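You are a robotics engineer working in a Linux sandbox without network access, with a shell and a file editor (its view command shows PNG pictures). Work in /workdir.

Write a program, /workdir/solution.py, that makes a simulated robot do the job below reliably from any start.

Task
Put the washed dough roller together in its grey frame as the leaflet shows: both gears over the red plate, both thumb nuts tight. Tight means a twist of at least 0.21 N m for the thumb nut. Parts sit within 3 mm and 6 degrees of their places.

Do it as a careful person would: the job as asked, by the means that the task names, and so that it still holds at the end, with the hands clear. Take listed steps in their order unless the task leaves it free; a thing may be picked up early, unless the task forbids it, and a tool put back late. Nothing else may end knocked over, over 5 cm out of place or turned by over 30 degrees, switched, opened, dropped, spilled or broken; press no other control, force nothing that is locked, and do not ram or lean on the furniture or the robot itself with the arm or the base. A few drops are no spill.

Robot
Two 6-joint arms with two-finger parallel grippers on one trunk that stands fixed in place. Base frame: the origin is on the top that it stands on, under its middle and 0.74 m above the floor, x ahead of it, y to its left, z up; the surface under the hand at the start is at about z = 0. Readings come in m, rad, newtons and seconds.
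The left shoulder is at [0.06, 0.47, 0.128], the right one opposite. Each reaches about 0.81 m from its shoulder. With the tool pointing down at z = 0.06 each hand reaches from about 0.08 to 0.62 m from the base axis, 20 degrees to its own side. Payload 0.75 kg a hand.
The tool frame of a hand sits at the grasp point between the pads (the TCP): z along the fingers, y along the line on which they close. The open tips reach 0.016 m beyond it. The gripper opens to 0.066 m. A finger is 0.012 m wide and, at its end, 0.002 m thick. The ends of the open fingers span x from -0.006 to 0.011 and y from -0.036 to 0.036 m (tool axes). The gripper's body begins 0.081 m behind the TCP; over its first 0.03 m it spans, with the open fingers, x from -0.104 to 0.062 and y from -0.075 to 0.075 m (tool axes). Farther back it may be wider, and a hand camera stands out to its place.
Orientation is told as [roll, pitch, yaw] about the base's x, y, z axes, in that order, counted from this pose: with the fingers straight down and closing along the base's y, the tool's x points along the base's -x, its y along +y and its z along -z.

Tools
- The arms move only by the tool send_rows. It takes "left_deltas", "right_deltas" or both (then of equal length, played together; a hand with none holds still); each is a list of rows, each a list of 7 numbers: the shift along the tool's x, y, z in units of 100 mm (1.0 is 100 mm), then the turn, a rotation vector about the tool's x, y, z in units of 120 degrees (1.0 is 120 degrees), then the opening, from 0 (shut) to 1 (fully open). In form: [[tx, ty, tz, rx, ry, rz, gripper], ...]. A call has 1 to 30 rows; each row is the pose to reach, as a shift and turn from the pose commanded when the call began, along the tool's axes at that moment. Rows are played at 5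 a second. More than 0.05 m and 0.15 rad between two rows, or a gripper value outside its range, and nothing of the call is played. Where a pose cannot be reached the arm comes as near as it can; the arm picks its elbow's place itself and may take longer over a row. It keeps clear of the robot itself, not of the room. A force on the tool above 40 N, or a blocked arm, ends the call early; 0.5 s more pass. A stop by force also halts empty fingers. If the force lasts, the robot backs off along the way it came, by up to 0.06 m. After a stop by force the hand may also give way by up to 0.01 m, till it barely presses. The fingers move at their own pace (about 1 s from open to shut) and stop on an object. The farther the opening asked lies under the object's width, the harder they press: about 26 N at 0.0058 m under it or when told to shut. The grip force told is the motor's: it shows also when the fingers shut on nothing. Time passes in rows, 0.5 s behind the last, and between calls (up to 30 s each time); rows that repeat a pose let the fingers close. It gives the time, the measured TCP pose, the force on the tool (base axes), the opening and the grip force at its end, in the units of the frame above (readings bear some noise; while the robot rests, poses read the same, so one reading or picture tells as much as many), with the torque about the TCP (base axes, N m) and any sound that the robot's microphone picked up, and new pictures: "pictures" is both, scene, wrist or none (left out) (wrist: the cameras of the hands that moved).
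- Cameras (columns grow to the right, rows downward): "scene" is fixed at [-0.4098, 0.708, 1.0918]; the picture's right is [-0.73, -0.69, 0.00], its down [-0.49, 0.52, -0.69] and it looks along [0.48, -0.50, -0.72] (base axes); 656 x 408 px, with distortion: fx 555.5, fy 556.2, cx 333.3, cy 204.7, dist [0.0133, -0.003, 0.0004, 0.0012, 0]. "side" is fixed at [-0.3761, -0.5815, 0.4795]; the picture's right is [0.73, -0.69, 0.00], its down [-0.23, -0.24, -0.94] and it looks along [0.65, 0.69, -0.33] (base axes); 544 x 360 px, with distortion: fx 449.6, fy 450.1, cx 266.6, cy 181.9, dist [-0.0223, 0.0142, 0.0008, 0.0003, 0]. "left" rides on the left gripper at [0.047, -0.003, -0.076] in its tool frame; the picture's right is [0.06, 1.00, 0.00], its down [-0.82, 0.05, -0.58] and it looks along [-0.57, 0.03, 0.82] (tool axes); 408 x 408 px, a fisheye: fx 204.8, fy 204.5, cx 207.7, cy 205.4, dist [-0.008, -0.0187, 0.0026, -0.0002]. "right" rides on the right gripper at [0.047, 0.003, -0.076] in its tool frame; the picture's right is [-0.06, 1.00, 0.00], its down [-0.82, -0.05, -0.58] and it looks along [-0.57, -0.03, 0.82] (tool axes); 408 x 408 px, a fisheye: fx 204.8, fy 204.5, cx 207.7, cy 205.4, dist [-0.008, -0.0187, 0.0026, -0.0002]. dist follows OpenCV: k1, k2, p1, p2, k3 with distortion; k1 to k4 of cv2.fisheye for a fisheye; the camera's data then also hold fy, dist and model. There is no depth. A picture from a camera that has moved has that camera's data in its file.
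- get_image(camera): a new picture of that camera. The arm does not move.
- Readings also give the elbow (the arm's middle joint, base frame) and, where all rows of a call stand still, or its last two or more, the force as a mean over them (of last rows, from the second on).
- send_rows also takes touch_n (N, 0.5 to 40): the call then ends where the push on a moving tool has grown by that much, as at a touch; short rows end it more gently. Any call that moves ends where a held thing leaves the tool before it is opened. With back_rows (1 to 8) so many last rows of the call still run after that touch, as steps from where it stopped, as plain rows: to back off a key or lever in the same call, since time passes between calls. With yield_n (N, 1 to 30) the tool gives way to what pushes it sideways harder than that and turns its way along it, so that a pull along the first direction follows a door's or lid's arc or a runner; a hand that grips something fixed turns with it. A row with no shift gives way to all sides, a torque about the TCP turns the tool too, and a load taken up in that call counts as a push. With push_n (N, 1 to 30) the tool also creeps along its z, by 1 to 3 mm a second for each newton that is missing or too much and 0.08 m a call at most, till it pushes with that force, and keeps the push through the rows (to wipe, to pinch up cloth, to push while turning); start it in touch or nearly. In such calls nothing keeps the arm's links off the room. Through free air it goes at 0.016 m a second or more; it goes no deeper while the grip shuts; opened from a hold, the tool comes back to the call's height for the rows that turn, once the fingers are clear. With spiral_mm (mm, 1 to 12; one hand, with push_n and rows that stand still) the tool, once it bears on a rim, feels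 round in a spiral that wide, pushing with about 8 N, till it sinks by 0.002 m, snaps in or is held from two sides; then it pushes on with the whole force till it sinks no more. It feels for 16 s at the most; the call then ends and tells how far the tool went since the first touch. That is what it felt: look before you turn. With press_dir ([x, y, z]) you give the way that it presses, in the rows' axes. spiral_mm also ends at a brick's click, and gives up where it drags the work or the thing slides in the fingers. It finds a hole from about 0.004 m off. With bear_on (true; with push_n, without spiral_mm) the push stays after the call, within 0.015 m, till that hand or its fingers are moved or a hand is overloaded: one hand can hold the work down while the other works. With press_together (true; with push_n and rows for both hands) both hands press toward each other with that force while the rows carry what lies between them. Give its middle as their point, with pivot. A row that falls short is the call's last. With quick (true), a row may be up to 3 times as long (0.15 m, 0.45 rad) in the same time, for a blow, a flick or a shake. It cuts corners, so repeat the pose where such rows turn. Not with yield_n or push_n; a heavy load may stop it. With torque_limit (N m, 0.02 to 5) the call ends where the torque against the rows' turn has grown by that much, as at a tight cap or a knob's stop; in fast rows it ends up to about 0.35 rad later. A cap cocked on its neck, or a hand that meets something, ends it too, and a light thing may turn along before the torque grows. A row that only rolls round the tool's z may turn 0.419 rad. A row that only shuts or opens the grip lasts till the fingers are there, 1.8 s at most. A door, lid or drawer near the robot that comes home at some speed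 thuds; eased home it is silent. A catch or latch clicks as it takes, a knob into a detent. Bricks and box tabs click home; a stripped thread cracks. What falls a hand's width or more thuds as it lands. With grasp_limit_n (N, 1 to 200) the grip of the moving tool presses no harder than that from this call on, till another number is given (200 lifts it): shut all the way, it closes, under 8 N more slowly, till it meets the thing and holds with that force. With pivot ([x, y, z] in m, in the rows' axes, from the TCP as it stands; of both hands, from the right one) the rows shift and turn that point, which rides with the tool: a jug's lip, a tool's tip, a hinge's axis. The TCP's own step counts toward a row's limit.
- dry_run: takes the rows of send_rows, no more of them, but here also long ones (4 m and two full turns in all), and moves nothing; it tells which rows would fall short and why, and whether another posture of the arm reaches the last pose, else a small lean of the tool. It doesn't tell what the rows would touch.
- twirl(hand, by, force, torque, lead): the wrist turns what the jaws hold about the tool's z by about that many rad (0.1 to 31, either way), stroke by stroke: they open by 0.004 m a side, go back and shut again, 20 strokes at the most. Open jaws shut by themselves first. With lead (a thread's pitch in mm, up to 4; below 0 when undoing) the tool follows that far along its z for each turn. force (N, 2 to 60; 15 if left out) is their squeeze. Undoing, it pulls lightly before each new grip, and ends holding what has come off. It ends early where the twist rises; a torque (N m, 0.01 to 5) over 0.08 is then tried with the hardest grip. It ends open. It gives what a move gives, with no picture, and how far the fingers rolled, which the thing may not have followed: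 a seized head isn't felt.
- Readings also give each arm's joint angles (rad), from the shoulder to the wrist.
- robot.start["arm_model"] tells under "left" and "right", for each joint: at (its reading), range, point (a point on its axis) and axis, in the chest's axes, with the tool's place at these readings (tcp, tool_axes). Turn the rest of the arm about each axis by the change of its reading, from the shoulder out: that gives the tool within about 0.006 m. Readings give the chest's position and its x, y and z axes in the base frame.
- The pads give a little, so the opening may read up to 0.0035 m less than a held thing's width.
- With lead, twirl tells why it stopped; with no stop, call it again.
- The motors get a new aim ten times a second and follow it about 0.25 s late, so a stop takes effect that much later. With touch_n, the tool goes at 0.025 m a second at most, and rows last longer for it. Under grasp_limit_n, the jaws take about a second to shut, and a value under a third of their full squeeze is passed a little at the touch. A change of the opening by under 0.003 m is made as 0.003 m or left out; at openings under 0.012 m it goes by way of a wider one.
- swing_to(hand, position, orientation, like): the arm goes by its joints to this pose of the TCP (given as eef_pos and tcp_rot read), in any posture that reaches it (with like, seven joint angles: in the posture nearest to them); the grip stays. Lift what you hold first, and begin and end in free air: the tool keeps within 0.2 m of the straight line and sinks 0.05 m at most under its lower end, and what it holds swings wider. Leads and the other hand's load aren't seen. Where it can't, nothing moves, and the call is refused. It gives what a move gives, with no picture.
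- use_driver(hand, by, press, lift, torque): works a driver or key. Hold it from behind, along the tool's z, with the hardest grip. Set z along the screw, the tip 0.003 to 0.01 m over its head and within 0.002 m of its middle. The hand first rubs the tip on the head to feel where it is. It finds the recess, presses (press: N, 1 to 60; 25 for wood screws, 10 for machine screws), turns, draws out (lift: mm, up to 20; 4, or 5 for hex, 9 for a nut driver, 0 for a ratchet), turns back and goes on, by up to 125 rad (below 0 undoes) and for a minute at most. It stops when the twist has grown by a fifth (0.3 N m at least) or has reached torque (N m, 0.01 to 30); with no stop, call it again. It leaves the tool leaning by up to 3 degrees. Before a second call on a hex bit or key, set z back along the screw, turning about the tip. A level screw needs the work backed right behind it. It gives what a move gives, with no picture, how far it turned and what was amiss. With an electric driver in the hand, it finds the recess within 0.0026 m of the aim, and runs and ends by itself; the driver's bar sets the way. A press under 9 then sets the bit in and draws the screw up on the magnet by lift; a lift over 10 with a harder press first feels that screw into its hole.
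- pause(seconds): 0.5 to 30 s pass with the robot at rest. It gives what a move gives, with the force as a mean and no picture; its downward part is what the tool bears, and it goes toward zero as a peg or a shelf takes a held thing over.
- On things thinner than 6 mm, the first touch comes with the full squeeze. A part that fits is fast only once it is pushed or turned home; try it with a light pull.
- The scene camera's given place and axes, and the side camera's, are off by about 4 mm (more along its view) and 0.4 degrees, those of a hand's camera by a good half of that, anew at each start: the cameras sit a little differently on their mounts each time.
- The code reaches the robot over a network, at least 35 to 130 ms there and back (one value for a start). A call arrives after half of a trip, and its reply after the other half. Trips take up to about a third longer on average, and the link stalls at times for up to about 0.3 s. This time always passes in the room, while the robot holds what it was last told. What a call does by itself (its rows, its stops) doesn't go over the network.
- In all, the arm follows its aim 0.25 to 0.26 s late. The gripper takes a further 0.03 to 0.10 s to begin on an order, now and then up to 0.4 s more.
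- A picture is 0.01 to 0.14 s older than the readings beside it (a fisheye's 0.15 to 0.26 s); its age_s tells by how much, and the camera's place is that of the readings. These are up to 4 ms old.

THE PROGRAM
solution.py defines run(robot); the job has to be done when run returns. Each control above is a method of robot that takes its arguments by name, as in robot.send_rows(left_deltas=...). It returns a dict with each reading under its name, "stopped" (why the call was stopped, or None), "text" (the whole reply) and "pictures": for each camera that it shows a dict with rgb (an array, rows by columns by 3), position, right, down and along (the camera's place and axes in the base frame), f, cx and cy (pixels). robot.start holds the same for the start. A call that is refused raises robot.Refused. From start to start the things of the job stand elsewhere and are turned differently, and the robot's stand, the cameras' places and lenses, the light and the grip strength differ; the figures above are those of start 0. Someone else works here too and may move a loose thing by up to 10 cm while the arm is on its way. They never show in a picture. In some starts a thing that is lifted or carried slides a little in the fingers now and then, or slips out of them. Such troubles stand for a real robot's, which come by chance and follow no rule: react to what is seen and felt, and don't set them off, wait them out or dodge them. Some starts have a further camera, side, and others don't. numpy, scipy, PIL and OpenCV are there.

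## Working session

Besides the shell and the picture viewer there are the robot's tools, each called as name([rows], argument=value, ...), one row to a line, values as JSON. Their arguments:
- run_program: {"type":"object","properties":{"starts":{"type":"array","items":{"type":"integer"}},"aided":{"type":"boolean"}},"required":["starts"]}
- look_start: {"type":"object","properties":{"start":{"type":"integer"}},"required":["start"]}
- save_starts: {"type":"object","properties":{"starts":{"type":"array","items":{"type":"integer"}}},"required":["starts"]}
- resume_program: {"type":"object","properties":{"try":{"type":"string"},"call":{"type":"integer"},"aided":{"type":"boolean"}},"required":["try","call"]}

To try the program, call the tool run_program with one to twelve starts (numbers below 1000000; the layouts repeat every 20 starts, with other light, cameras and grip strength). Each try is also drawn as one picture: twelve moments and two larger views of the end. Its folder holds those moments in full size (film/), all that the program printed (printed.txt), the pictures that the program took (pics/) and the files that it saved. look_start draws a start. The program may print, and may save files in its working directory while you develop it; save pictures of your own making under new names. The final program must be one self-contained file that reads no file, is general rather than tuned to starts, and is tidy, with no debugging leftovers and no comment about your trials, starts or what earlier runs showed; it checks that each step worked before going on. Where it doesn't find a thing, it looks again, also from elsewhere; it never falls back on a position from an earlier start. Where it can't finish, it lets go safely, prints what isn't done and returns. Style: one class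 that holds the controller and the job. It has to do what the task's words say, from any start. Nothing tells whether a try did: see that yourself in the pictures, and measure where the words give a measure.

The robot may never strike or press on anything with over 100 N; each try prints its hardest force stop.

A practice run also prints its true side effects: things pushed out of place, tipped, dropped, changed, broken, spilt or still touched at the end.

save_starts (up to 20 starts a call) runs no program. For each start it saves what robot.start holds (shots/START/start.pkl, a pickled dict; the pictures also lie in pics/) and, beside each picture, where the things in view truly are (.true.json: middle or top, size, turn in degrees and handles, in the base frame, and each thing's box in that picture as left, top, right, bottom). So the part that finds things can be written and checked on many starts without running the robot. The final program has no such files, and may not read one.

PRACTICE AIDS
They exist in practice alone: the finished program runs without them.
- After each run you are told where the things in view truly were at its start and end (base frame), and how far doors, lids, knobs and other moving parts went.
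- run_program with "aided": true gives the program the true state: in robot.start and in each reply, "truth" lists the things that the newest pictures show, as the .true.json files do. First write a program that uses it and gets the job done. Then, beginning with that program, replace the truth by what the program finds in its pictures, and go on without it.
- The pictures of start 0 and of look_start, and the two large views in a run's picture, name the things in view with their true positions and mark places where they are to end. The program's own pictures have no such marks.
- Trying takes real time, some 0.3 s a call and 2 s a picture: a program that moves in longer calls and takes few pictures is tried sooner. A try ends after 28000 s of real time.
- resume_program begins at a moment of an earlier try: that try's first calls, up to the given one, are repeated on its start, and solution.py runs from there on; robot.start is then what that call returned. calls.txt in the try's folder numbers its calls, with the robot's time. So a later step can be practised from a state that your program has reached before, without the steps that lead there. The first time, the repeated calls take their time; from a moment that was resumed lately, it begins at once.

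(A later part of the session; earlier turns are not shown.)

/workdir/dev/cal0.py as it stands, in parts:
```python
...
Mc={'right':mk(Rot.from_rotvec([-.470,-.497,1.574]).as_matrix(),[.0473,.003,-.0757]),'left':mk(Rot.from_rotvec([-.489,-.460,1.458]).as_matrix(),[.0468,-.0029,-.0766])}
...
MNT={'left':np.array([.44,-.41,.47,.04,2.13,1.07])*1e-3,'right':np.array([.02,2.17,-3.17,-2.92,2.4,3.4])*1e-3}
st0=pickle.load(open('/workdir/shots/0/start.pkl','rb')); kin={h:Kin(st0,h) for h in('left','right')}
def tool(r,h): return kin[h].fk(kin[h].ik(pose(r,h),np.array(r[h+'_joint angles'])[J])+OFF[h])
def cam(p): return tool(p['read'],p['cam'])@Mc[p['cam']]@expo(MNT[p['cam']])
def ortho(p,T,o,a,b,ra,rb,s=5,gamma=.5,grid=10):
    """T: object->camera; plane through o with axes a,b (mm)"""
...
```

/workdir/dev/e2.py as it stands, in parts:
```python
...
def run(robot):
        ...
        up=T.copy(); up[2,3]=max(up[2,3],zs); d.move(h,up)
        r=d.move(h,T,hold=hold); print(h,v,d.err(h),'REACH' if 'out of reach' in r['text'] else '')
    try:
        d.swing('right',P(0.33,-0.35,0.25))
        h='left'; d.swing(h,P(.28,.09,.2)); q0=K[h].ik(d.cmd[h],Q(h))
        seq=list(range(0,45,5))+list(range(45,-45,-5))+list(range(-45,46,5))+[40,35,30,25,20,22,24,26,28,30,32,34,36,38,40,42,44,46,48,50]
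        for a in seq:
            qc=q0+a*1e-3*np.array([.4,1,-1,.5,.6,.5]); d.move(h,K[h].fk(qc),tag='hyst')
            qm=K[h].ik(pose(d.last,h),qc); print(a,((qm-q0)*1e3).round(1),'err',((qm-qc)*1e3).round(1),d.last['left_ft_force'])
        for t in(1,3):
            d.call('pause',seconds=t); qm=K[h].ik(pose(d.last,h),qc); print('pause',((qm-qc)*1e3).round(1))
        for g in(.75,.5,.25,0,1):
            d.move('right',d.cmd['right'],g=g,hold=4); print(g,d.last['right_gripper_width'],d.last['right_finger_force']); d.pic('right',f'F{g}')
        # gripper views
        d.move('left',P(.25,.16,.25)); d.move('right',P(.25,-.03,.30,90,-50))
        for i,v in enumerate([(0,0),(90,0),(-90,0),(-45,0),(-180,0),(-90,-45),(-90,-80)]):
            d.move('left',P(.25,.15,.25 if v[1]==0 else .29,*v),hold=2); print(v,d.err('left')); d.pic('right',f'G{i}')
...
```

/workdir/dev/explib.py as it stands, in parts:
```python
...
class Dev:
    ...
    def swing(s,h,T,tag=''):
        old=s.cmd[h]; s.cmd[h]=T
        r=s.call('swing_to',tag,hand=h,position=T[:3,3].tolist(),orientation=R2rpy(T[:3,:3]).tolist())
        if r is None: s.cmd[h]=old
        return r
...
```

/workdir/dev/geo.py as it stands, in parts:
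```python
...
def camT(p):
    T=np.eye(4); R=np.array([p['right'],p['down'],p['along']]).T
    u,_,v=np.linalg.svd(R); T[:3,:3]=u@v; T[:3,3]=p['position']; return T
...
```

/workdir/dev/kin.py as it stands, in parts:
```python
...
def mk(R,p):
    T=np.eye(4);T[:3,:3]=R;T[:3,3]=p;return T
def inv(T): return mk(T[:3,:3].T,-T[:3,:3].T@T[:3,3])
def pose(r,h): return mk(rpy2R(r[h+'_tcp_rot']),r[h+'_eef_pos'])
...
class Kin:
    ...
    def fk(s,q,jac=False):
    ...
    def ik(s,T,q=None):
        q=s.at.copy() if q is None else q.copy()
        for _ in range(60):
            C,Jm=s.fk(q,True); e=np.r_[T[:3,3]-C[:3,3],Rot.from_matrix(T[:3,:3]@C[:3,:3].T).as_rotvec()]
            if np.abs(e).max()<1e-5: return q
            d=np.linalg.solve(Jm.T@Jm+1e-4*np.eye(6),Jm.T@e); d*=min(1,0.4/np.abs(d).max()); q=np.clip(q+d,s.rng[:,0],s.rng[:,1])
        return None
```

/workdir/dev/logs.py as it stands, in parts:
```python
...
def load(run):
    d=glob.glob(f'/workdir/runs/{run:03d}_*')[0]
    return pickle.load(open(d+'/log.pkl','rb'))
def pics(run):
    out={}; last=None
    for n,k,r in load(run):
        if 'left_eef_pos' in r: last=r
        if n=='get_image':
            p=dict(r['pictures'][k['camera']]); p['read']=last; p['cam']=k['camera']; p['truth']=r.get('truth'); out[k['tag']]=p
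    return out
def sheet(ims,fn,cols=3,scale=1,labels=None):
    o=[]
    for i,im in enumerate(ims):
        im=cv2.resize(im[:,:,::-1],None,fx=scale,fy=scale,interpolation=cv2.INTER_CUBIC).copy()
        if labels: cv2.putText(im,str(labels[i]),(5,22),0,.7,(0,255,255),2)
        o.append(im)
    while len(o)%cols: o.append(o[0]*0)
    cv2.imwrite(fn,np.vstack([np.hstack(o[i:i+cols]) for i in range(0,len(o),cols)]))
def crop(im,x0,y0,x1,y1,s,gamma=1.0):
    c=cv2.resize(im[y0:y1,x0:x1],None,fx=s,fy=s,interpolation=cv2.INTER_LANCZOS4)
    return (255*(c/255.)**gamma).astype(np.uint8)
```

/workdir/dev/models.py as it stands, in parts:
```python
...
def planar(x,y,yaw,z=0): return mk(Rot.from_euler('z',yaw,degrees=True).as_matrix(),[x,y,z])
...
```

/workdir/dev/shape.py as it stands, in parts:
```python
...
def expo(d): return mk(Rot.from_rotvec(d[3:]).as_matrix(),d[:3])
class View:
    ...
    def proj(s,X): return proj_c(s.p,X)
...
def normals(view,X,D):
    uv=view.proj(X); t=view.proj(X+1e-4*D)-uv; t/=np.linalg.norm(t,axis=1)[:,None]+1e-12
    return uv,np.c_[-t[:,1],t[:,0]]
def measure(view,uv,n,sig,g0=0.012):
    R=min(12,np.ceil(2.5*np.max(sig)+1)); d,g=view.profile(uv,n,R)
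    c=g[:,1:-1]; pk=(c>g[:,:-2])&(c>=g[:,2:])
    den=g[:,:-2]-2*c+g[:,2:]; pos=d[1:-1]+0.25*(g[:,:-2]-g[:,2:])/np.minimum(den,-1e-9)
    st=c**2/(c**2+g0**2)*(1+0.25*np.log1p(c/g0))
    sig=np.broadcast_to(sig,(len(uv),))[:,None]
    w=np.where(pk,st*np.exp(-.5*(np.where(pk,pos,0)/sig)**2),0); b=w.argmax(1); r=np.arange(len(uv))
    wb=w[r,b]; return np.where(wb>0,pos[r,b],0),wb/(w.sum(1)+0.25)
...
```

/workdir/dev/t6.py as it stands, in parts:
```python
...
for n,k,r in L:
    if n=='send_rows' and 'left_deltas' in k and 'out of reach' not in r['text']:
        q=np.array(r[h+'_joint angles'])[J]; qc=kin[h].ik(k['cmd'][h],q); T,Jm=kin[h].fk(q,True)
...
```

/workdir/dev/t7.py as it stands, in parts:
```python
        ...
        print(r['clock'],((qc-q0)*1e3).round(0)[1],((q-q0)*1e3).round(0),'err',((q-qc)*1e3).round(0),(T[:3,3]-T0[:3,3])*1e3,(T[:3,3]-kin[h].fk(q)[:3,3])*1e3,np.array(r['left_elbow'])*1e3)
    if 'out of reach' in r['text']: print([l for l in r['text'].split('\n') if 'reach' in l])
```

View /workdir/v/a.png

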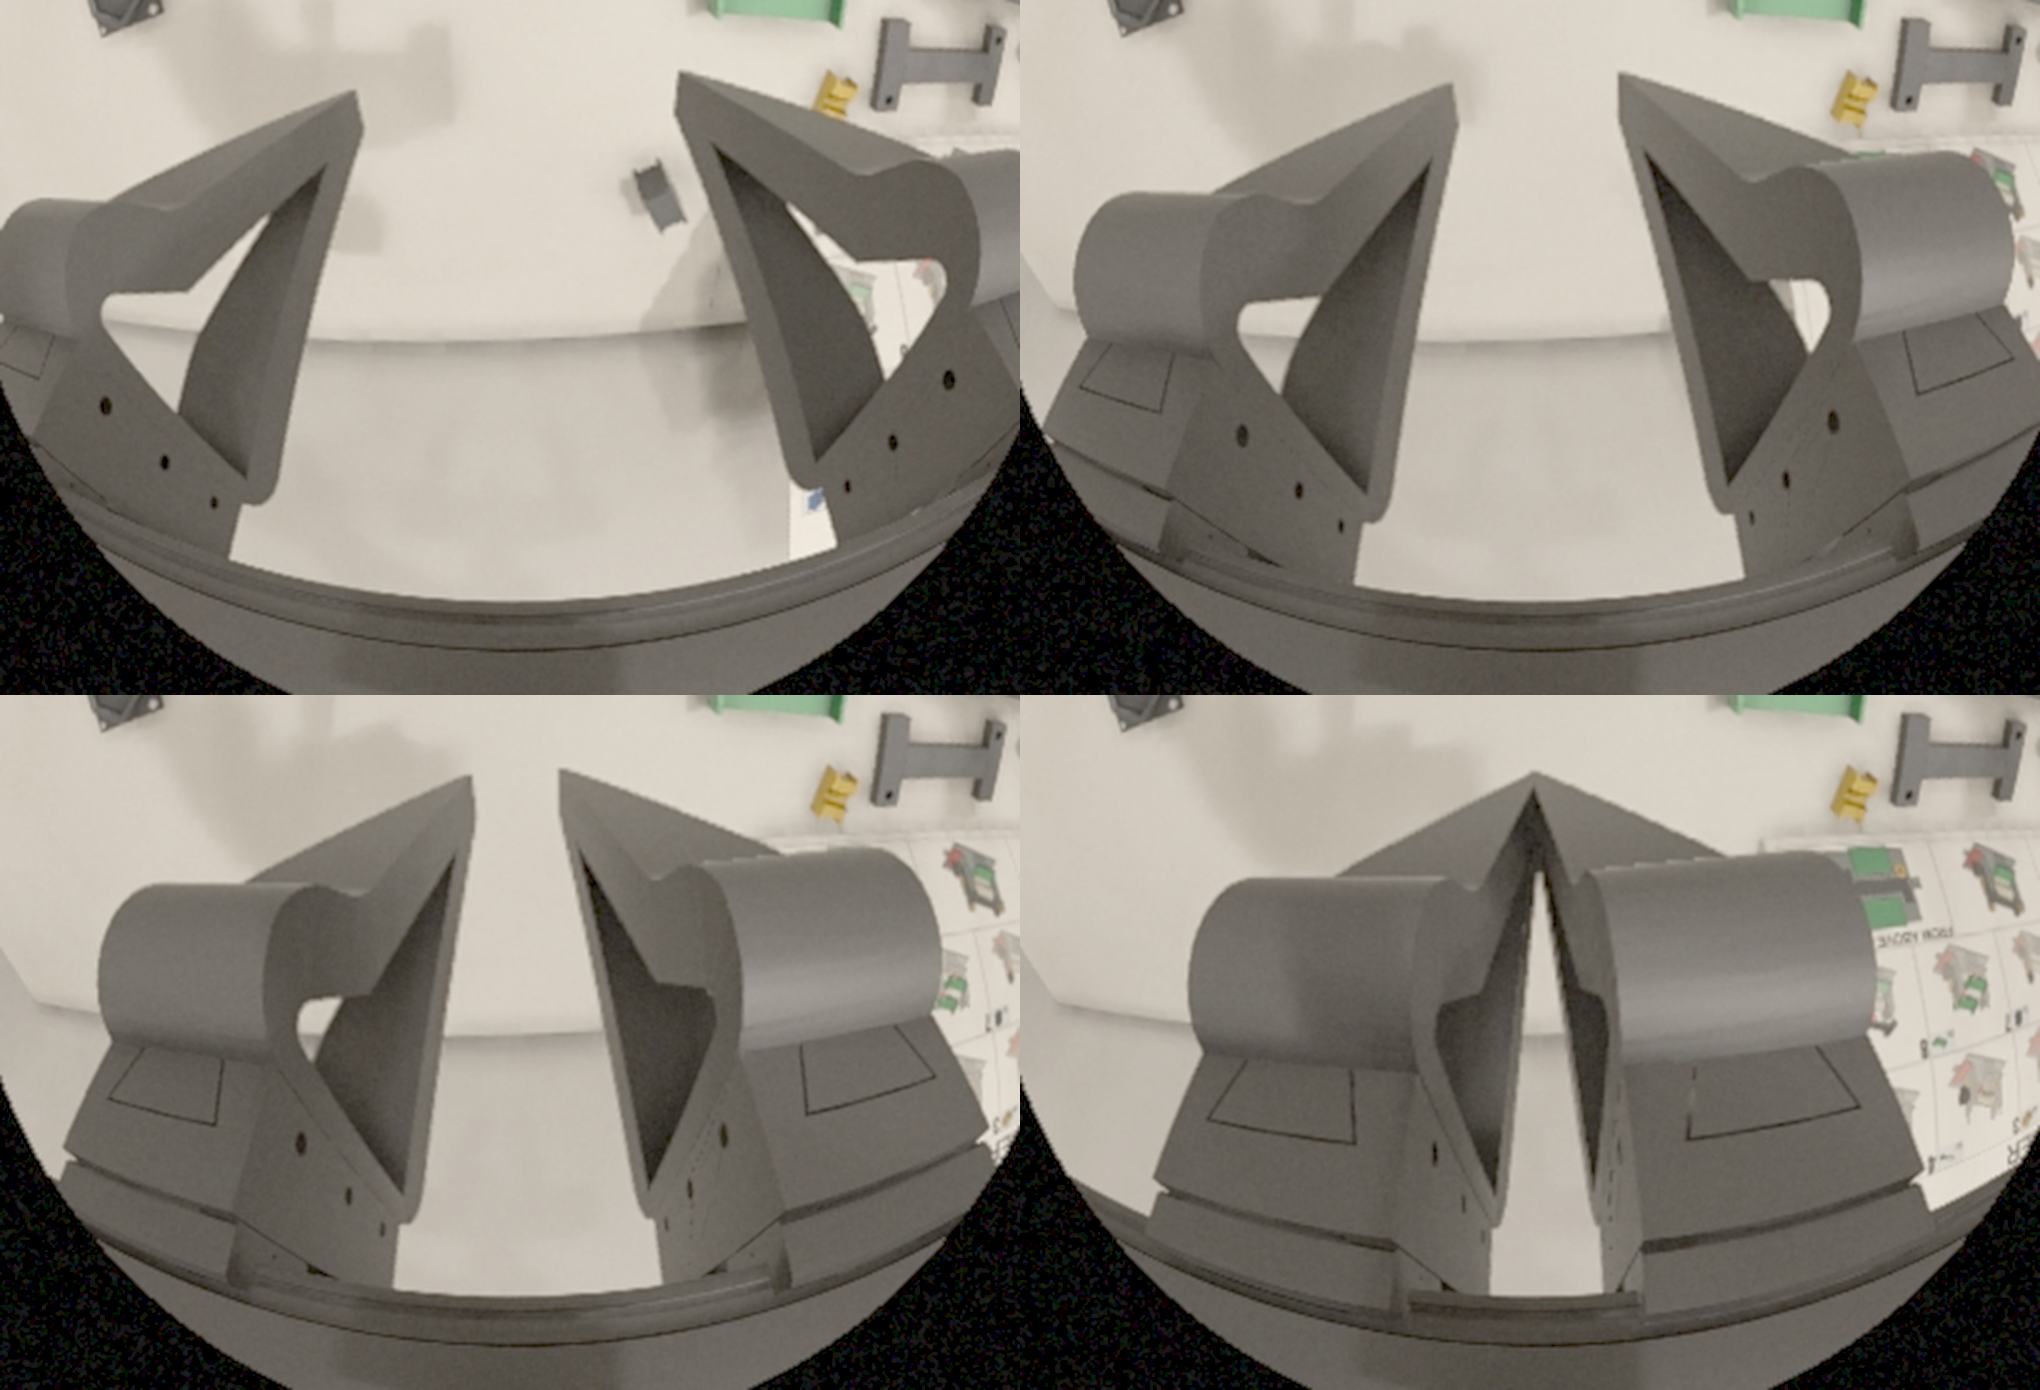

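```bash
cd /workdir/dev; cat > t10.py <<'E'
from cal0 import *
np.set_printoptions(suppress=True,precision=2,linewidth=160)
P4=pics(4); M=Mc['right']@expo(MNT['right'])
def px(u,v): return np.array([(u%1020+.5)/2.5-.5,(v%695+.5)/2.5-.5+130])
pts={'near':[(355,92),(680,72),(1452,85),(1619,73),(470,775),(560,769)],'far':[(363,130),(675,115),(1458,125),(1619,115),(475,815),(561,812)],
 'e1':[(275,485),(790,465),(1388,505),(1708,495),(420,1200),(638,1195)],'win0':[(326,164),(710,143),(1433,158),(1643,147),(457,850),(578,845)],
 'win1':[(247,478),(814,462),(1368,494),(1728,486),(404,1192),(648,1187)],'knee':[(163,210),(865,176),(1312,205),(1750,182),(358,897),(655,882)],
 'wknee':[(188,291),(856,261),(1322,296),(1750,279),(372,994),(655,981)],'hole':[(105,406),(949,380),(1242,435),(1833,421),(301,1142),(724,1135)],
 'rail':[(229,558),(836,547),(1354,585),(1744,577),(393,1287),(663,1283)],'heel':[(242,503),(820,488),(1364,520),(1733,513),(399,1222),(655,1218)]}
W=[.0659,.0659,.033,.033,.017,.017]; p=P4['F1']
from scipy.optimize import least_squares
for k,L in pts.items():
    def f(x):
        X=np.array([[x[0],(x[1]+w/2)*(-1 if i%2==0 else 1),x[2]] for i,w in enumerate(W)])
        return (proj(p,X,M)-np.array([px(*a) for a in L])).ravel()
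    r=least_squares(f,[0,0,0.],x_scale=1e-3); print(k,r.x*1e3,r.fun)
for k,L in {'sh_out_top':[(None),(None),(1140,192),(1945,153),(165,884),(865,850)],'sh_out_bot':[None,None,(1090,338),(2005,305),(112,1045),(932,1015)],'sh_in_bot':[(72,335),(975,305),(1208,347),(1855,338),(268,1060),(740,1052)],'base':[None,None,(1047,425),None,(66,1147),(985,1135)],'sh_in_top':[(110,203),(925,162),(1255,195),(1810,168),(310,886),(700,866)]}.items():
    def f(x):
        return np.concatenate([proj(p,[x[0],(x[1]+w/2)*(-1 if i%2==0 else 1),x[2]],M)[0]-px(*L[i]) for i,w in enumerate(W) if L[i]])
    r=least_squares(f,[0,0,-.04],x_scale=1e-3); print(k,r.x*1e3,r.fun)
E
python t10.py
```

```text
near [ 7.85  0.43 14.86] [-0.35 -0.44 -0.72 -0.   -0.55 -0.55  0.11  0.3  -0.06  0.24 -0.24  0.53]
far [-1.56  0.42 14.84] [ 0.08  0.1  -0.17 -0.87 -0.4  -0.2  -0.12  0.17 -0.12  0.78 -0.22  0.05]
e1 [-25.05   6.94 -54.7 ] [-0.38  1.09  0.32  2.25  0.63 -1.49  1.21 -1.45  0.66  0.13 -0.27 -0.45]
win0 [ 1.6   2.04 -3.54] [ 0.43  0.08  0.23  0.13 -0.44  0.12 -0.24 -0.07 -0.31  0.21 -0.37 -0.43]
win1 [-17.43   7.27 -56.62] [ 0.19  0.11  0.35 -0.89  0.3   0.2  -0.   -0.88  0.53  1.07  0.46  0.27]
knee [ 20.27   5.23 -41.88] [ 1.78  0.46  0.01 -0.42 -2.41  0.17  0.66  0.13  0.39 -0.08 -1.21 -0.15]
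wknee [ 10.42   5.88 -45.02] [-0.39  0.63 -0.39  0.63 -0.15  0.3  -0.56 -0.27 -0.64 -0.7  -0.15 -0.33]
hole [ 12.03   7.85 -63.54] [-0.18  0.17 -0.33 -0.77  0.07  0.4   0.17 -0.23  0.16  0.71  0.05 -0.33]
rail [-18.85   7.76 -70.13] [ 0.36  0.73  0.47 -1.32  0.48  0.01  0.7  -0.3   0.74  0.71  0.21  0.07]
heel [-18.91   7.83 -60.49] [ 0.43  0.26  0.5  -0.89  0.13  0.9   0.56 -0.41  0.82  0.57  0.16 -0.53]
sh_out_top [ 23.64  27.92 -42.83] [-1.14  0.97 -2.77 -0.6  -1.06  0.76  0.39 -0.78]
sh_out_bot [ 17.5   28.37 -59.87] [-0.69  1.01 -0.91 -0.5  -0.09  0.05  0.11 -0.38]
sh_in_bot [ 20.06   7.6  -60.96] [ 0.02  0.48  0.04 -1.84  0.08  4.    1.03 -1.12  1.36  0.52  0.13 -1.94]
base [ 19.78  24.84 -72.56] [-1.87  2.38  0.38  1.01 -1.12 -2.81]
sh_in_top [ 25.55   7.23 -47.48] [ 0.56  0.32 -1.47 -0.41 -2.85  0.61 -1.88 -0.43 -1.83  0.37 -1.15  0.03]
```

```bash
cd /workdir/dev; cat > t11.py <<'E'
from cal0 import *
np.set_printoptions(suppress=True,precision=2,linewidth=160)
P4=pics(4)
# endpoints: tip-near, tip-far, far strut, outer a, outer b, rail
L=np.array([[7.85,.43,14.86],[-1.56,.43,14.84],[-22,6.1,-46],[8,1.2,14.8],[14,17,-22],[-18.85,0,-70.13]])*1e-3
def pts(L,w):
    X=[];D=[]
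    for s in(1,-1):
        Q=L[:5]*[1,s,1]+[0,s*w/2,0]
        for a,b,t in((0,1,np.linspace(.15,.85,8)),(1,2,np.linspace(.05,.95,30)),(3,4,np.linspace(.08,.95,25))):
            X.append(Q[a]+t[:,None]*(Q[b]-Q[a])); D.append(np.tile((Q[b]-Q[a])/np.linalg.norm(Q[b]-Q[a]),(len(t),1)))
    X.append(L[5]+np.linspace(-1,1,30)[:,None]*[0,w/2+.004,0]); D.append(np.tile([0,1.,0],(30,1)))
    return np.vstack(X),np.vstack(D)
cams=[];obs=[]
for s in range(20):
    st=pickle.load(open(f'../shots/{s}/start.pkl','rb'))
    for h in('right','left'):
        p=st['pictures'][h]; M0=inv(pose(st,h))@camT(p); cams.append([M0,M0.copy()]); obs.append((len(cams)-1,View(p),st[h+'_gripper_width']))
for t in('F0.75','F0.5','F0.25','F1'): obs.append((0,View(P4[t]),P4[t]['read']['right_gripper_width']))
print(np.std([c[0][:3,3] for c in cams[::2]],0)*1e3,np.mean([c[0][:3,3] for c in cams[::2]],0)*1e3,np.mean([c[0][:3,3] for c in cams[1::2]],0)*1e3,Rot.from_matrix([c[0][:3,:3] for c in cams[::2]]).mean().as_rotvec()*1e3,Rot.from_matrix([c[0][:3,:3] for c in cams[1::2]]).mean().as_rotvec()*1e3)
cams[0][1]=Mc['right']@expo(MNT['right'])
m=L.size
for it,sig in enumerate((8,8,6,5,4,3,2,1.5,1,1,.8,.7,.7,.7)):
    H=np.zeros((m+6*len(cams),)*2); b=np.zeros(len(H)); H[:m,:m]+=np.eye(m)/(.001 if it>4 else .00005)**2; qs=[];rs=[]
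    for i,v,w in obs:
        T=inv(cams[i][1]); X0,D=pts(L,w); X=xf(T,X0); uv,n=normals(v,X,D@T[:3,:3].T); r,wt=measure(v,uv,n,sig); G=jac(v,X,n,uv)
        JL=np.array([(((pts(L+1e-5*e.reshape(L.shape),w)[0]-X0)/1e-5)@T[:3,:3].T*G).sum(1) for e in np.eye(m)]).T
        Jm=np.c_[JL,-G,-np.cross(X,G)]; ix=np.r_[np.arange(m),m+6*i+np.arange(6)]; s2=(sig*.5)**2
        H[np.ix_(ix,ix)]+=(Jm.T*wt)@Jm/s2; b[ix]+=(Jm.T*wt)@r/s2; qs.append(wt.mean()); rs.append(np.sqrt((wt*r*r).sum()/wt.sum()))
    E=[]
    for i,(M0,M) in enumerate(cams):
        D=inv(M0)@M; e=np.r_[D[:3,3],Rot.from_matrix(D[:3,:3]).as_rotvec()]; E.append(e); ix=m+6*i+np.arange(6); W=1/np.array([.002]*3+[.003]*3)**2
        H[ix,ix]+=W; b[ix]-=W*e
    d=np.linalg.solve(H,b); L=L+d[:m].reshape(L.shape)
    for i,c in enumerate(cams): c[1]=c[1]@expo(d[m+6*i:m+6*i+6])
print(L*1e3,np.round(qs,2),np.round(rs,2)); E=np.array(E)*1e3; print(E[:6],E.std(0),E[::2].mean(0),E[1::2].mean(0))
ims=[]
for i,v,w in [obs[0],obs[1],obs[7],obs[-2]]:
    c=crop(v.p['rgb'],0,130,408,408,2.5,.6)
    for u in (v.proj(xf(inv(cams[i][1]),pts(L,w)[0]))-[0,130]+.5)*2.5-.5: cv2.circle(c,(int(u[0]*8),int(u[1]*8)),8,(255,0,0),-1,cv2.LINE_AA,3)
    ims.append(c)
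sheet(ims,'../v/a.png',2,.8)
E
python t11.py
```

```text
[0.18 0.16 0.18] [ 47.38   3.15 -75.73] [ 46.7   -2.87 -76.64] [-469.34 -498.08 1574.29] [-490.24 -461.76 1459.11]
[[  7.96   0.01  15.37]
 [ -0.9   -0.15  14.93]
 [-23.1    6.09 -45.58]
 [  7.95   3.56  15.64]
 [ 14.18  22.18 -19.85]
 [ 12.23   1.96 -73.55]] [0.87 0.85 0.87 0.77 0.86 0.85 0.66 0.6  0.73 0.86 0.85 0.85 0.86 0.87 0.86 0.84 0.86 0.6  0.64 0.7  0.85 0.86 0.85 0.69 0.66 0.75 0.85 0.83 0.84 0.68 0.71
 0.77 0.72 0.86 0.77 0.86 0.86 0.77 0.86 0.86 0.86 0.85 0.84 0.87] [0.27 0.22 0.24 0.26 0.2  0.22 0.56 0.57 0.44 0.3  0.25 0.3  0.24 0.21 0.18 0.25 0.25 0.58 0.52 0.49 0.25 0.24 0.23 0.65 0.58 0.38 0.25 0.25 0.26 0.61 0.48
 0.3  0.64 0.24 0.38 0.25 0.29 0.25 0.32 0.24 0.16 0.2  0.41 0.24]
[[ 0.39  1.23 -2.79 -5.63 -2.42  2.68]
 [ 0.61 -1.13  1.17 -1.54 -1.88  1.4 ]
 [ 0.78  0.06  0.37 -2.49  4.61  2.67]
 [-1.61 -1.07  0.86  2.04 -0.04  2.41]
 [ 1.77 -0.56 -2.47 -3.08 -0.67 -1.18]
 [-0.01 -1.25 -4.5  -5.6  -0.75  2.89]] [1.2  1.43 2.09 9.98 4.18 4.1 ] [ 0.43  0.4  -0.12 -1.74  0.73 -0.67] [ 0.16 -0.24  0.27  1.71  0.28  0.53]
```

View /workdir/v/a.png

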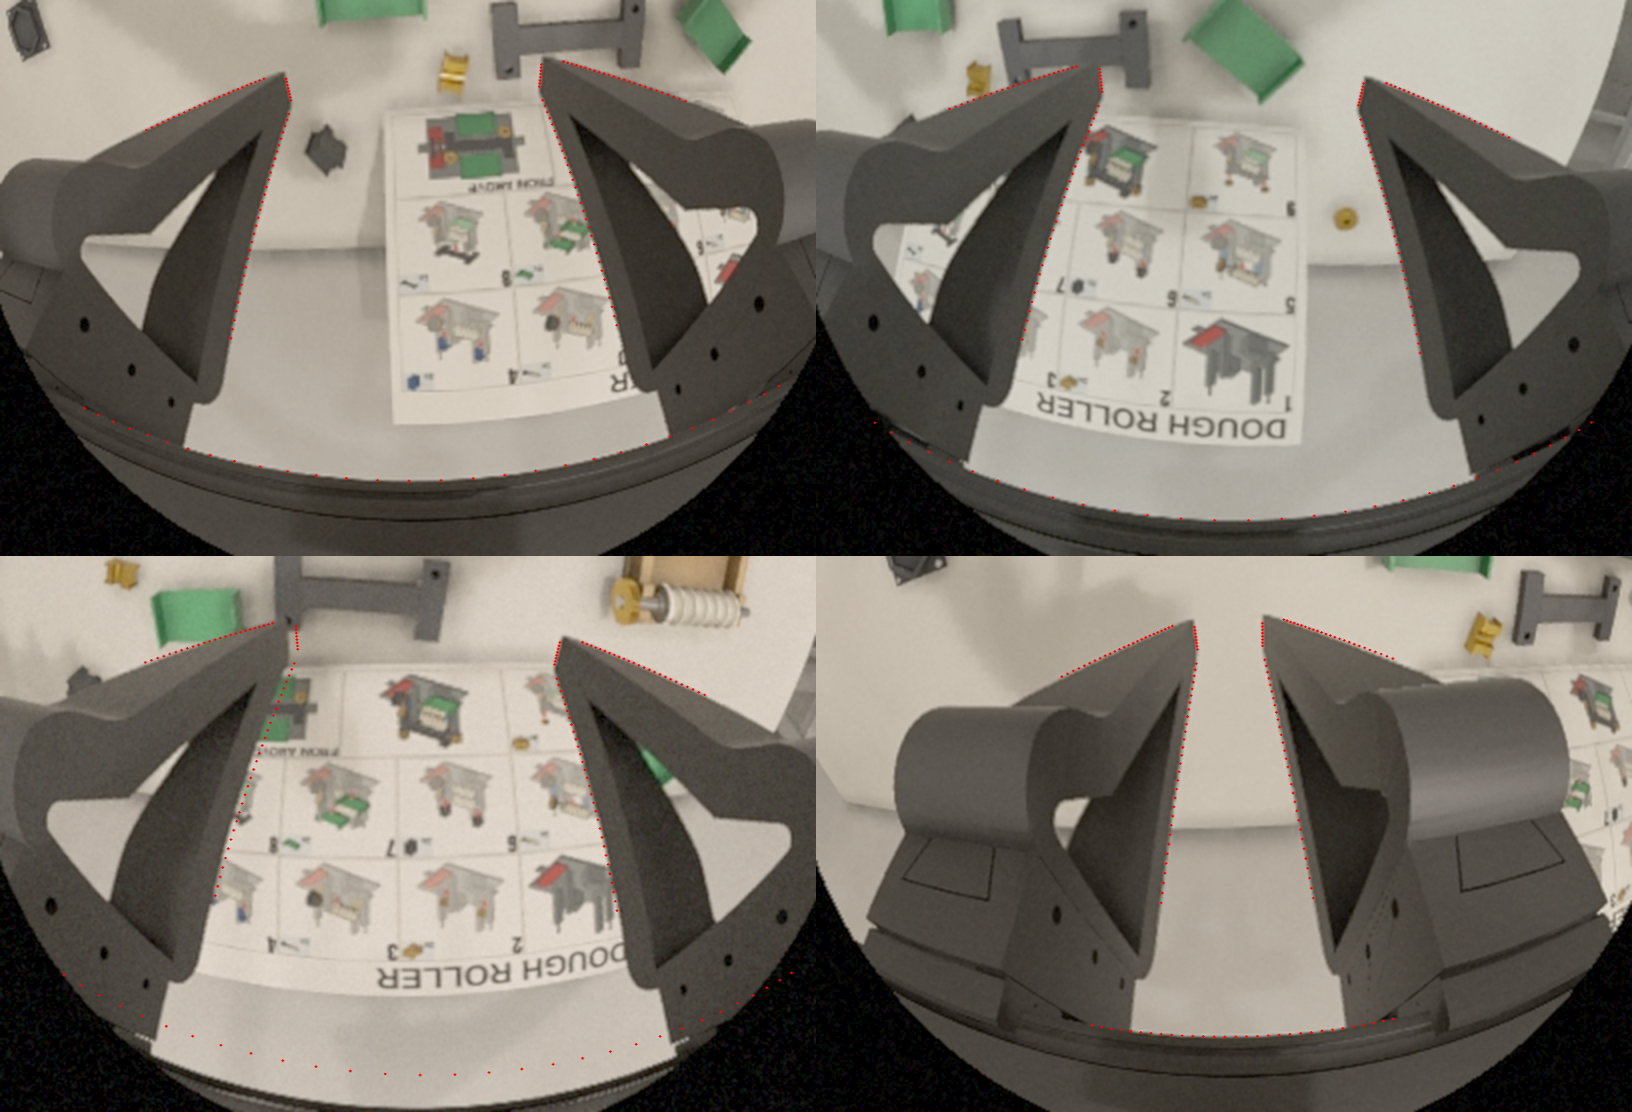

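```bash
cd /workdir/dev; cat > t8.py <<'E'
from cal0 import *
S=[pickle.load(open(f'../shots/{s}/start.pkl','rb')) for s in range(20)]
sheet([cv2.resize(s['pictures']['scene']['rgb'],(400,250),interpolation=cv2.INTER_AREA) for s in S],'../v/a.png',5,1,list(range(20)))
for i in range(20):
    A=json.load(open(f'../shots/{i}/all.json')); l=[a for a in A if 'leaflet' in a['name']][0]; T=planar(*l['centre'][:2],l['yaw']); o=[]
    for a in A:
        if a is l: continue
        c=xf(inv(T),np.array([a['centre']]))[0]; d=np.hypot(max(abs(c[0])-.21,0),max(abs(c[1])-.0965,0))
        if d<.09: o.append(f"{a['name'][:6]}({c[0]*1e3:.0f},{c[1]*1e3:.0f})")
    print(i,l['centre'][:2],l['yaw'],*o, '| chest',np.round(S[i]['chest position'],3),S[i]['arm_model']['left']['point'][1],S[i]['left_eef_pos'])
E
python t8.py
```

```text
0 [0.577, 0.006] -90.0 lower (138,-134) upper (276,-65) dough (-143,-181) bridge(21,-165) thumb (-282,22) | chest [-0.     0.     0.128] [0.06, 0.47, 0.0] [0.3258, 0.1403, 0.282]Traceback (most recent call last):
  File "/workdir/dev/t8.py", line 5, in <module>
    A=json.load(open(f'../shots/{i}/all.json')); l=[a for a in A if 'leaflet' in a['name']][0]; T=planar(*l['centre'][:2],l['yaw']); o=[]
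                                                   ~~~~~~~~~~~~~~~~~~~~~~~~~~~~~~~~~~~~~~~~^^^
IndexError: list index out of range
```

View /workdir/v/a.png

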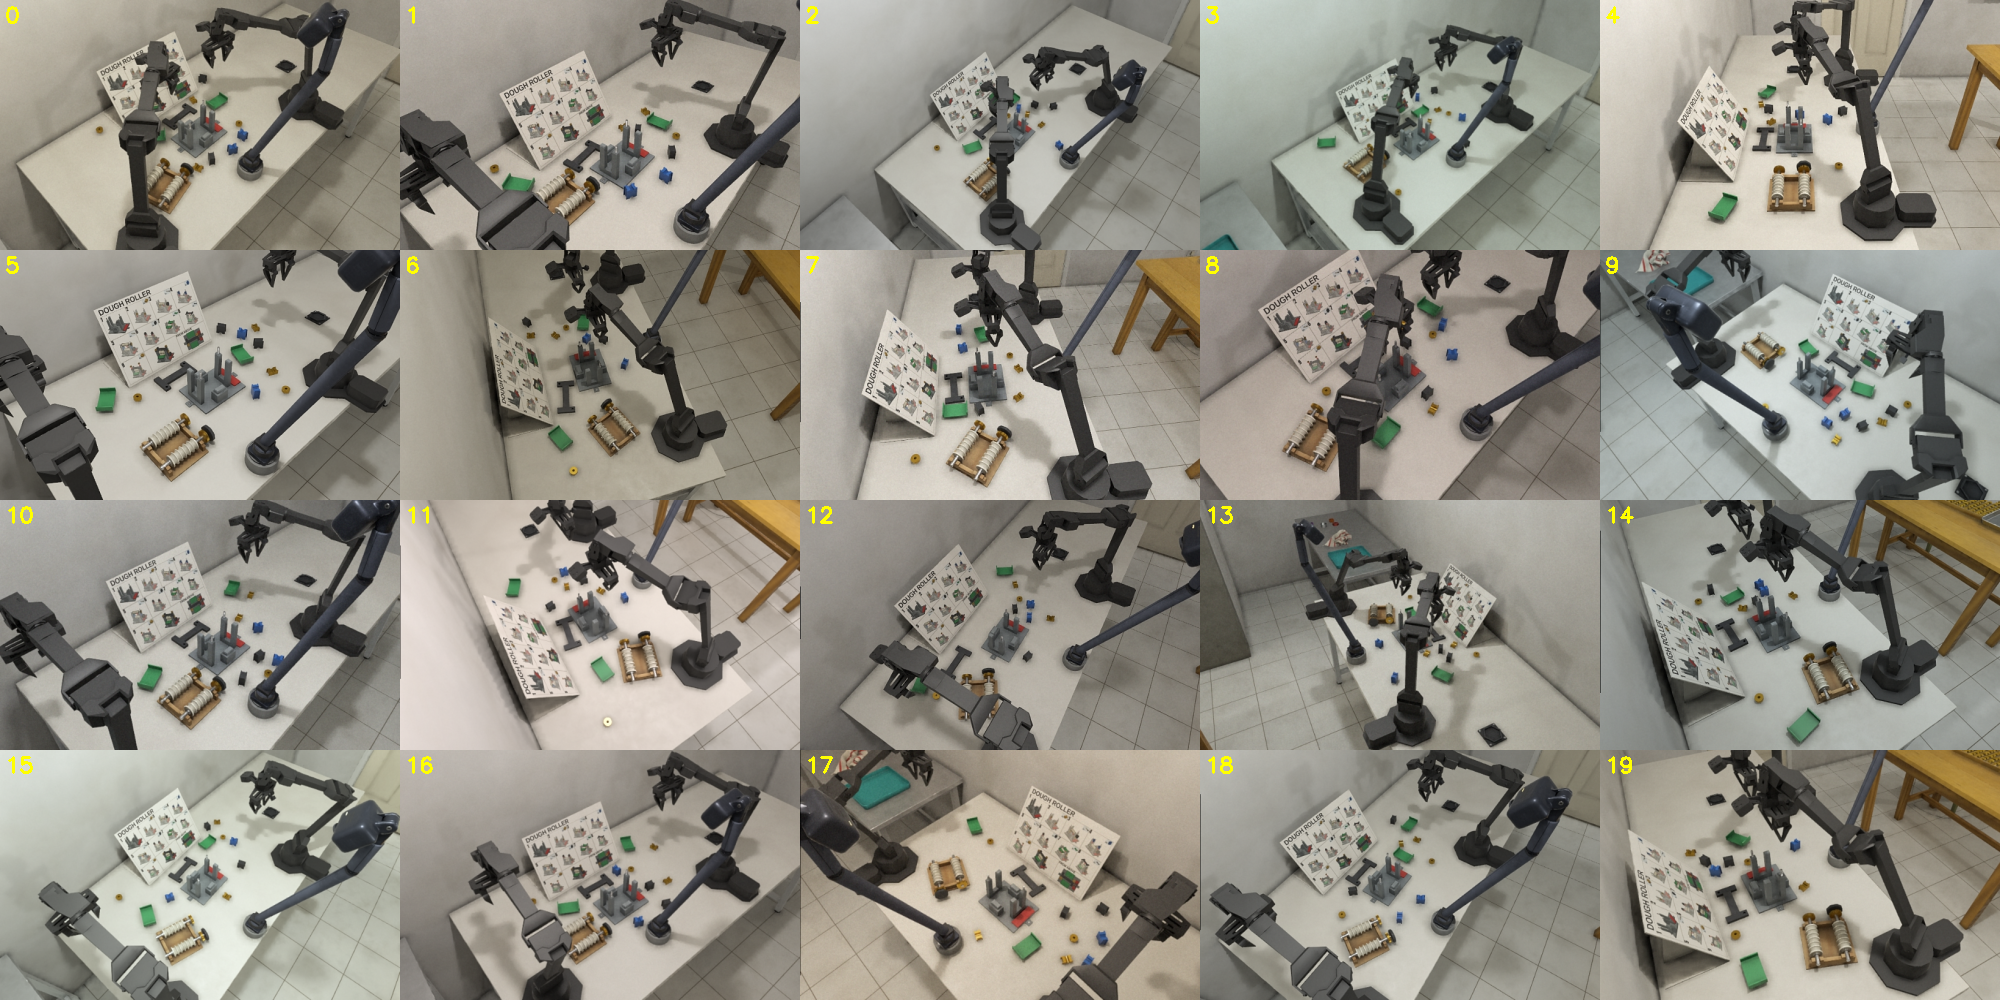

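```bash
cd /workdir/dev; cat > t8.py <<'E'
from cal0 import *
S=[pickle.load(open(f'../shots/{s}/start.pkl','rb')) for s in range(20)]
FRM=pickle.load(open('frames.pkl','rb'))
for i in range(20):
    A=json.load(open(f'../shots/{i}/all.json')); l=[a for a in A if 'leaflet' in a['name']]
    if not l: print(i,'none',len(A),np.round(S[i]['chest position'],3)); continue
    l=l[0]; T=planar(*l['centre'][:2],l['yaw']); o=[]
    for a in A:
        if a is l: continue
        c=xf(inv(T),np.array([a['centre']]))[0]; d=np.hypot(max(abs(c[0])-.21,0),max(abs(c[1])-.0965,0))
        if d<.09: o.append(f"{a['name'][:6]}({c[0]*1e3:.0f},{c[1]*1e3:.0f})")
    print(i,len(A),l['centre'][:2],l['yaw'],FRM[i][:2].round(3),*o, '|',np.round(S[i]['chest position'],3),S[i]['arm_model']['left']['point'][1],S[i]['left_eef_pos'])
P=pics(4); p=P['Q0']; T=inv(cam(p))@planar(.577+.004,.006,-90)
a=np.radians(55)
im=ortho(p,T,(0,-96.5,0),(1,0,0),(0,-np.cos(a),-np.sin(a)),(-230,230),(-340,20),s=2,gamma=.9,grid=50)
p=S[5]['pictures']['scene']; l=[a for a in json.load(open(f'../shots/5/all.json')) if 'leaflet' in a['name']]
if l:
    T=inv(camT(p))@planar(*l[0]['centre'][:2],-90); im=np.hstack([im,ortho(p,T,(0,-96.5,0),(1,0,0),(0,-np.cos(a),-np.sin(a)),(-230,230),(-340,20),s=2,gamma=.9,grid=50)])
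sheet([im],'../v/a.png',1)
E
python t8.py
```

```text
0 15 [0.577, 0.006] -90.0 [0.282 0.016] lower (138,-134) upper (276,-65) dough (-143,-181) bridge(21,-165) thumb (-282,22) | [-0.     0.     0.128] [0.06, 0.47, 0.0] [0.3258, 0.1403, 0.282]
1 none 14 [ 0.    -0.     0.128]
2 15 [0.631, 0.064] -90.0 [0.316 0.085] dough (196,-146) bridge(-39,-163) | [-0.     0.     0.128] [0.06, 0.47, 0.0] [0.3239, 0.1442, 0.2829]
3 15 [0.523, 0.071] -88.0 [0.224 0.07 ] middle(270,-67) dough (187,-164) bridge(32,-168) | [-0.    -0.     0.128] [0.06, 0.47, 0.0] [0.2796, 0.0788, 0.2816]
4 15 [0.631, 0.105] -91.0 [0.339 0.085] bridge(46,-178) thumb (265,-62) | [ 0.    -0.     0.128] [0.06, 0.47, 0.0] [0.2801, 0.0769, 0.3028]
5 none 14 [-0.     0.     0.128]
6 15 [0.634, 0.07] -90.0 [0.326 0.064] lower (287,-89) dough (-280,-112) bridge(-94,-176) | [-0.     0.     0.128] [0.06, 0.47, 0.0] [0.2832, 0.064, 0.2817]
7 15 [0.62, 0.026] -90.0 [0.324 0.018] upper (275,15) dough (-114,-172) bridge(8,-164) thumb (-290,-40) | [-0.    -0.     0.128] [0.06, 0.47, 0.0] [0.2866, 0.0491, 0.2819]
8 15 [0.628, 0.054] -88.0 [0.323 0.069] lower (207,-167) bridge(-15,-162) thumb (-195,-165) | [ 0.    -0.     0.128] [0.06, 0.47, 0.0] [0.2777, 0.0846, 0.2826]
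9 none 14 [-0.    -0.     0.128]
10 14 [0.582, -0.087] -90.0 [ 0.265 -0.08 ] bridge(-0,-163) | [ 0.    -0.     0.128] [0.06, 0.47, 0.0] [0.3966, 0.4703, 0.28]
11 15 [0.624, 0.115] -92.0 [0.31  0.068] upper (215,-163) bridge(57,-175) | [ 0.    -0.     0.128] [0.06, 0.47, 0.0] [0.2772, 0.0847, 0.2824]
12 none 14 [ 0.    -0.     0.128]
13 15 [0.634, 0.02] -90.0 [0.317 0.024] lower (167,-141) bridge(18,-183) thumb (282,-82) | [ 0.    -0.     0.128] [0.06, 0.47, 0.0] [0.2824, 0.066, 0.2825]
14 15 [0.634, 0.07] -90.0 [0.33  0.069] bridge(71,-155) thumb (-240,-134) | [-0.    -0.     0.128] [0.06, 0.47, 0.0] [0.2814, 0.0716, 0.2826]
15 none 14 [-0.     0.     0.128]
16 none 14 [0.    0.    0.128]
17 none 14 [-0.     0.     0.128]
18 none 14 [-0.     0.     0.128]
19 15 [0.634, 0.02] -90.0 [0.329 0.028] middle(167,-160) upper (244,-138) dough (-282,-148) bridge(-0,-167) thumb (-135,-140) | [ 0.    -0.     0.128] [0.06, 0.47, 0.0] [0.286, 0.0495, 0.2824]
```

View /workdir/v/a.png

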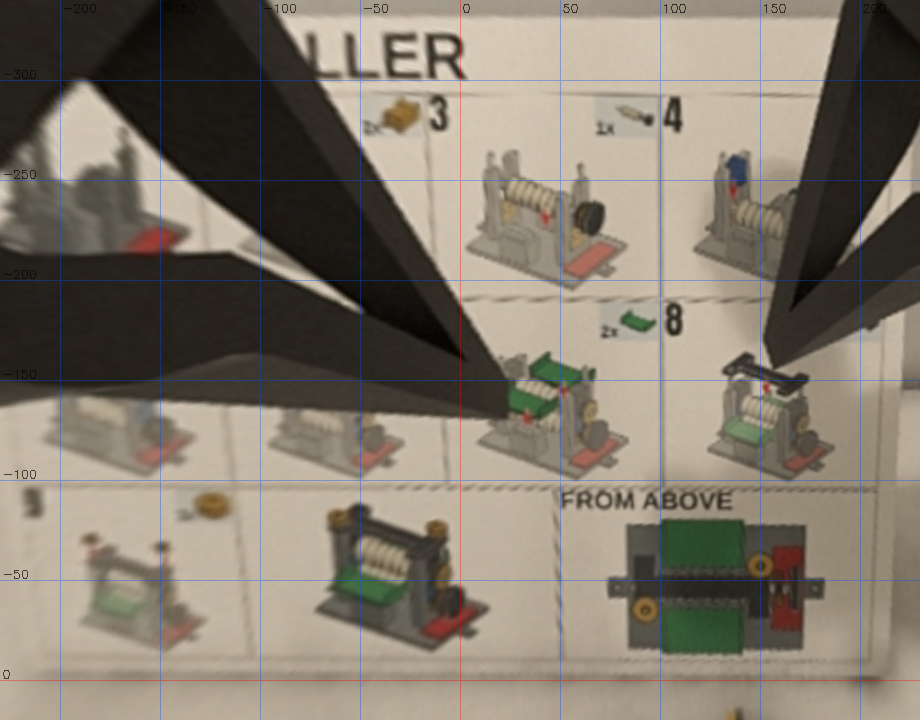

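```bash
cd /workdir/dev; cat > t12.py <<'E'
from cal0 import *
np.set_printoptions(suppress=True,precision=2,linewidth=160)
D={'left':[],'right':[]}
for run in(3,4):
    prev={}
    for n,k,r in load(run):
        if n not in('send_rows','swing_to'): continue
        for h in D:
            if k.get('hand')!=h and h+'_deltas' not in k: continue
            qr=np.array(r[h+'_joint angles'])[J]; qm=kin[h].ik(pose(r,h),qr); qc=kin[h].ik(k['cmd'][h],qr)
            if qm is None or qc is None or 'out of reach' in r['text']: prev.pop(h,None); continue
            if h in prev:
                C=k['cmd'][h]; A=prev[h][1]; B=mk(Rot.from_rotvec(.1*Rot.from_matrix(A[:3,:3]@C[:3,:3].T).as_rotvec()).as_matrix()@C[:3,:3],C[:3,3]+.1*(A[:3,3]-C[:3,3]))
                qb=kin[h].ik(B,qc); rows=k.get(h+'_deltas',[]); hold=len(rows)>2 and rows[-1]==rows[-2]
                if qb is not None: D[h].append((run,qm,qc,qm-prev[h][0],qc-qb,hold,qm-qr,np.array(r[h+'_ft_force'])))
            prev[h]=(qm,k['cmd'][h])
def grav(K,q):
    T,Jm=K.fk(q,True); A=Jm[3:].T; z=np.array([0,0,1.])
    # moment arms of points: elbow, wrist, hand
    Ts=np.eye(4);P=[]
    for i in range(6):
        P.append(Ts[:3,:3]@K.pt[i]+Ts[:3,3]); R=Rot.from_rotvec(K.ax[i]*(q[i]-K.at[i])).as_matrix(); Ts=Ts@mk(R,K.pt[i]-R@K.pt[i])
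    pts=[(P[2],2),(P[4],4),(T[:3,3]-.1*T[:3,2],6)]
    return np.array([[np.cross(A[j],p-P[j])@z*(j<m) for p,m in pts] for j in range(6)])
import matplotlib; matplotlib.use('Agg'); import matplotlib.pyplot as plt
fig,ax=plt.subplots(2,6,figsize=(20,8))
for a,h in zip(ax,D):
    print(h,np.std([d[6] for d in D[h]],0)*1e3,np.mean([d[6] for d in D[h]],0)*1e3)
    for j in range(6):
        for run,qm,qc,dq,dl,hold,_,F in D[h]:
            if abs(dq[j])<.02 or np.sign(dq[j])!=np.sign(dl[j]): continue
            g=grav(kin[h],qm)[j]@[.5,.5,1]; 
            a[j].plot(g if j else qm[1],(qc-qm)[j]*1e3,('r' if dq[j]>0 else 'b')+('o' if hold else '.'),ms=4)
        a[j].grid()
plt.tight_layout(); plt.savefig('../v/a.png',dpi=85)
E
python t12.py
```

```text
Traceback (most recent call last):
  File "/workdir/dev/t12.py", line 25, in <module>
    import matplotlib; matplotlib.use('Agg'); import matplotlib.pyplot as plt
    ^^^^^^^^^^^^^^^^^
ModuleNotFoundError: No module named 'matplotlib'
```

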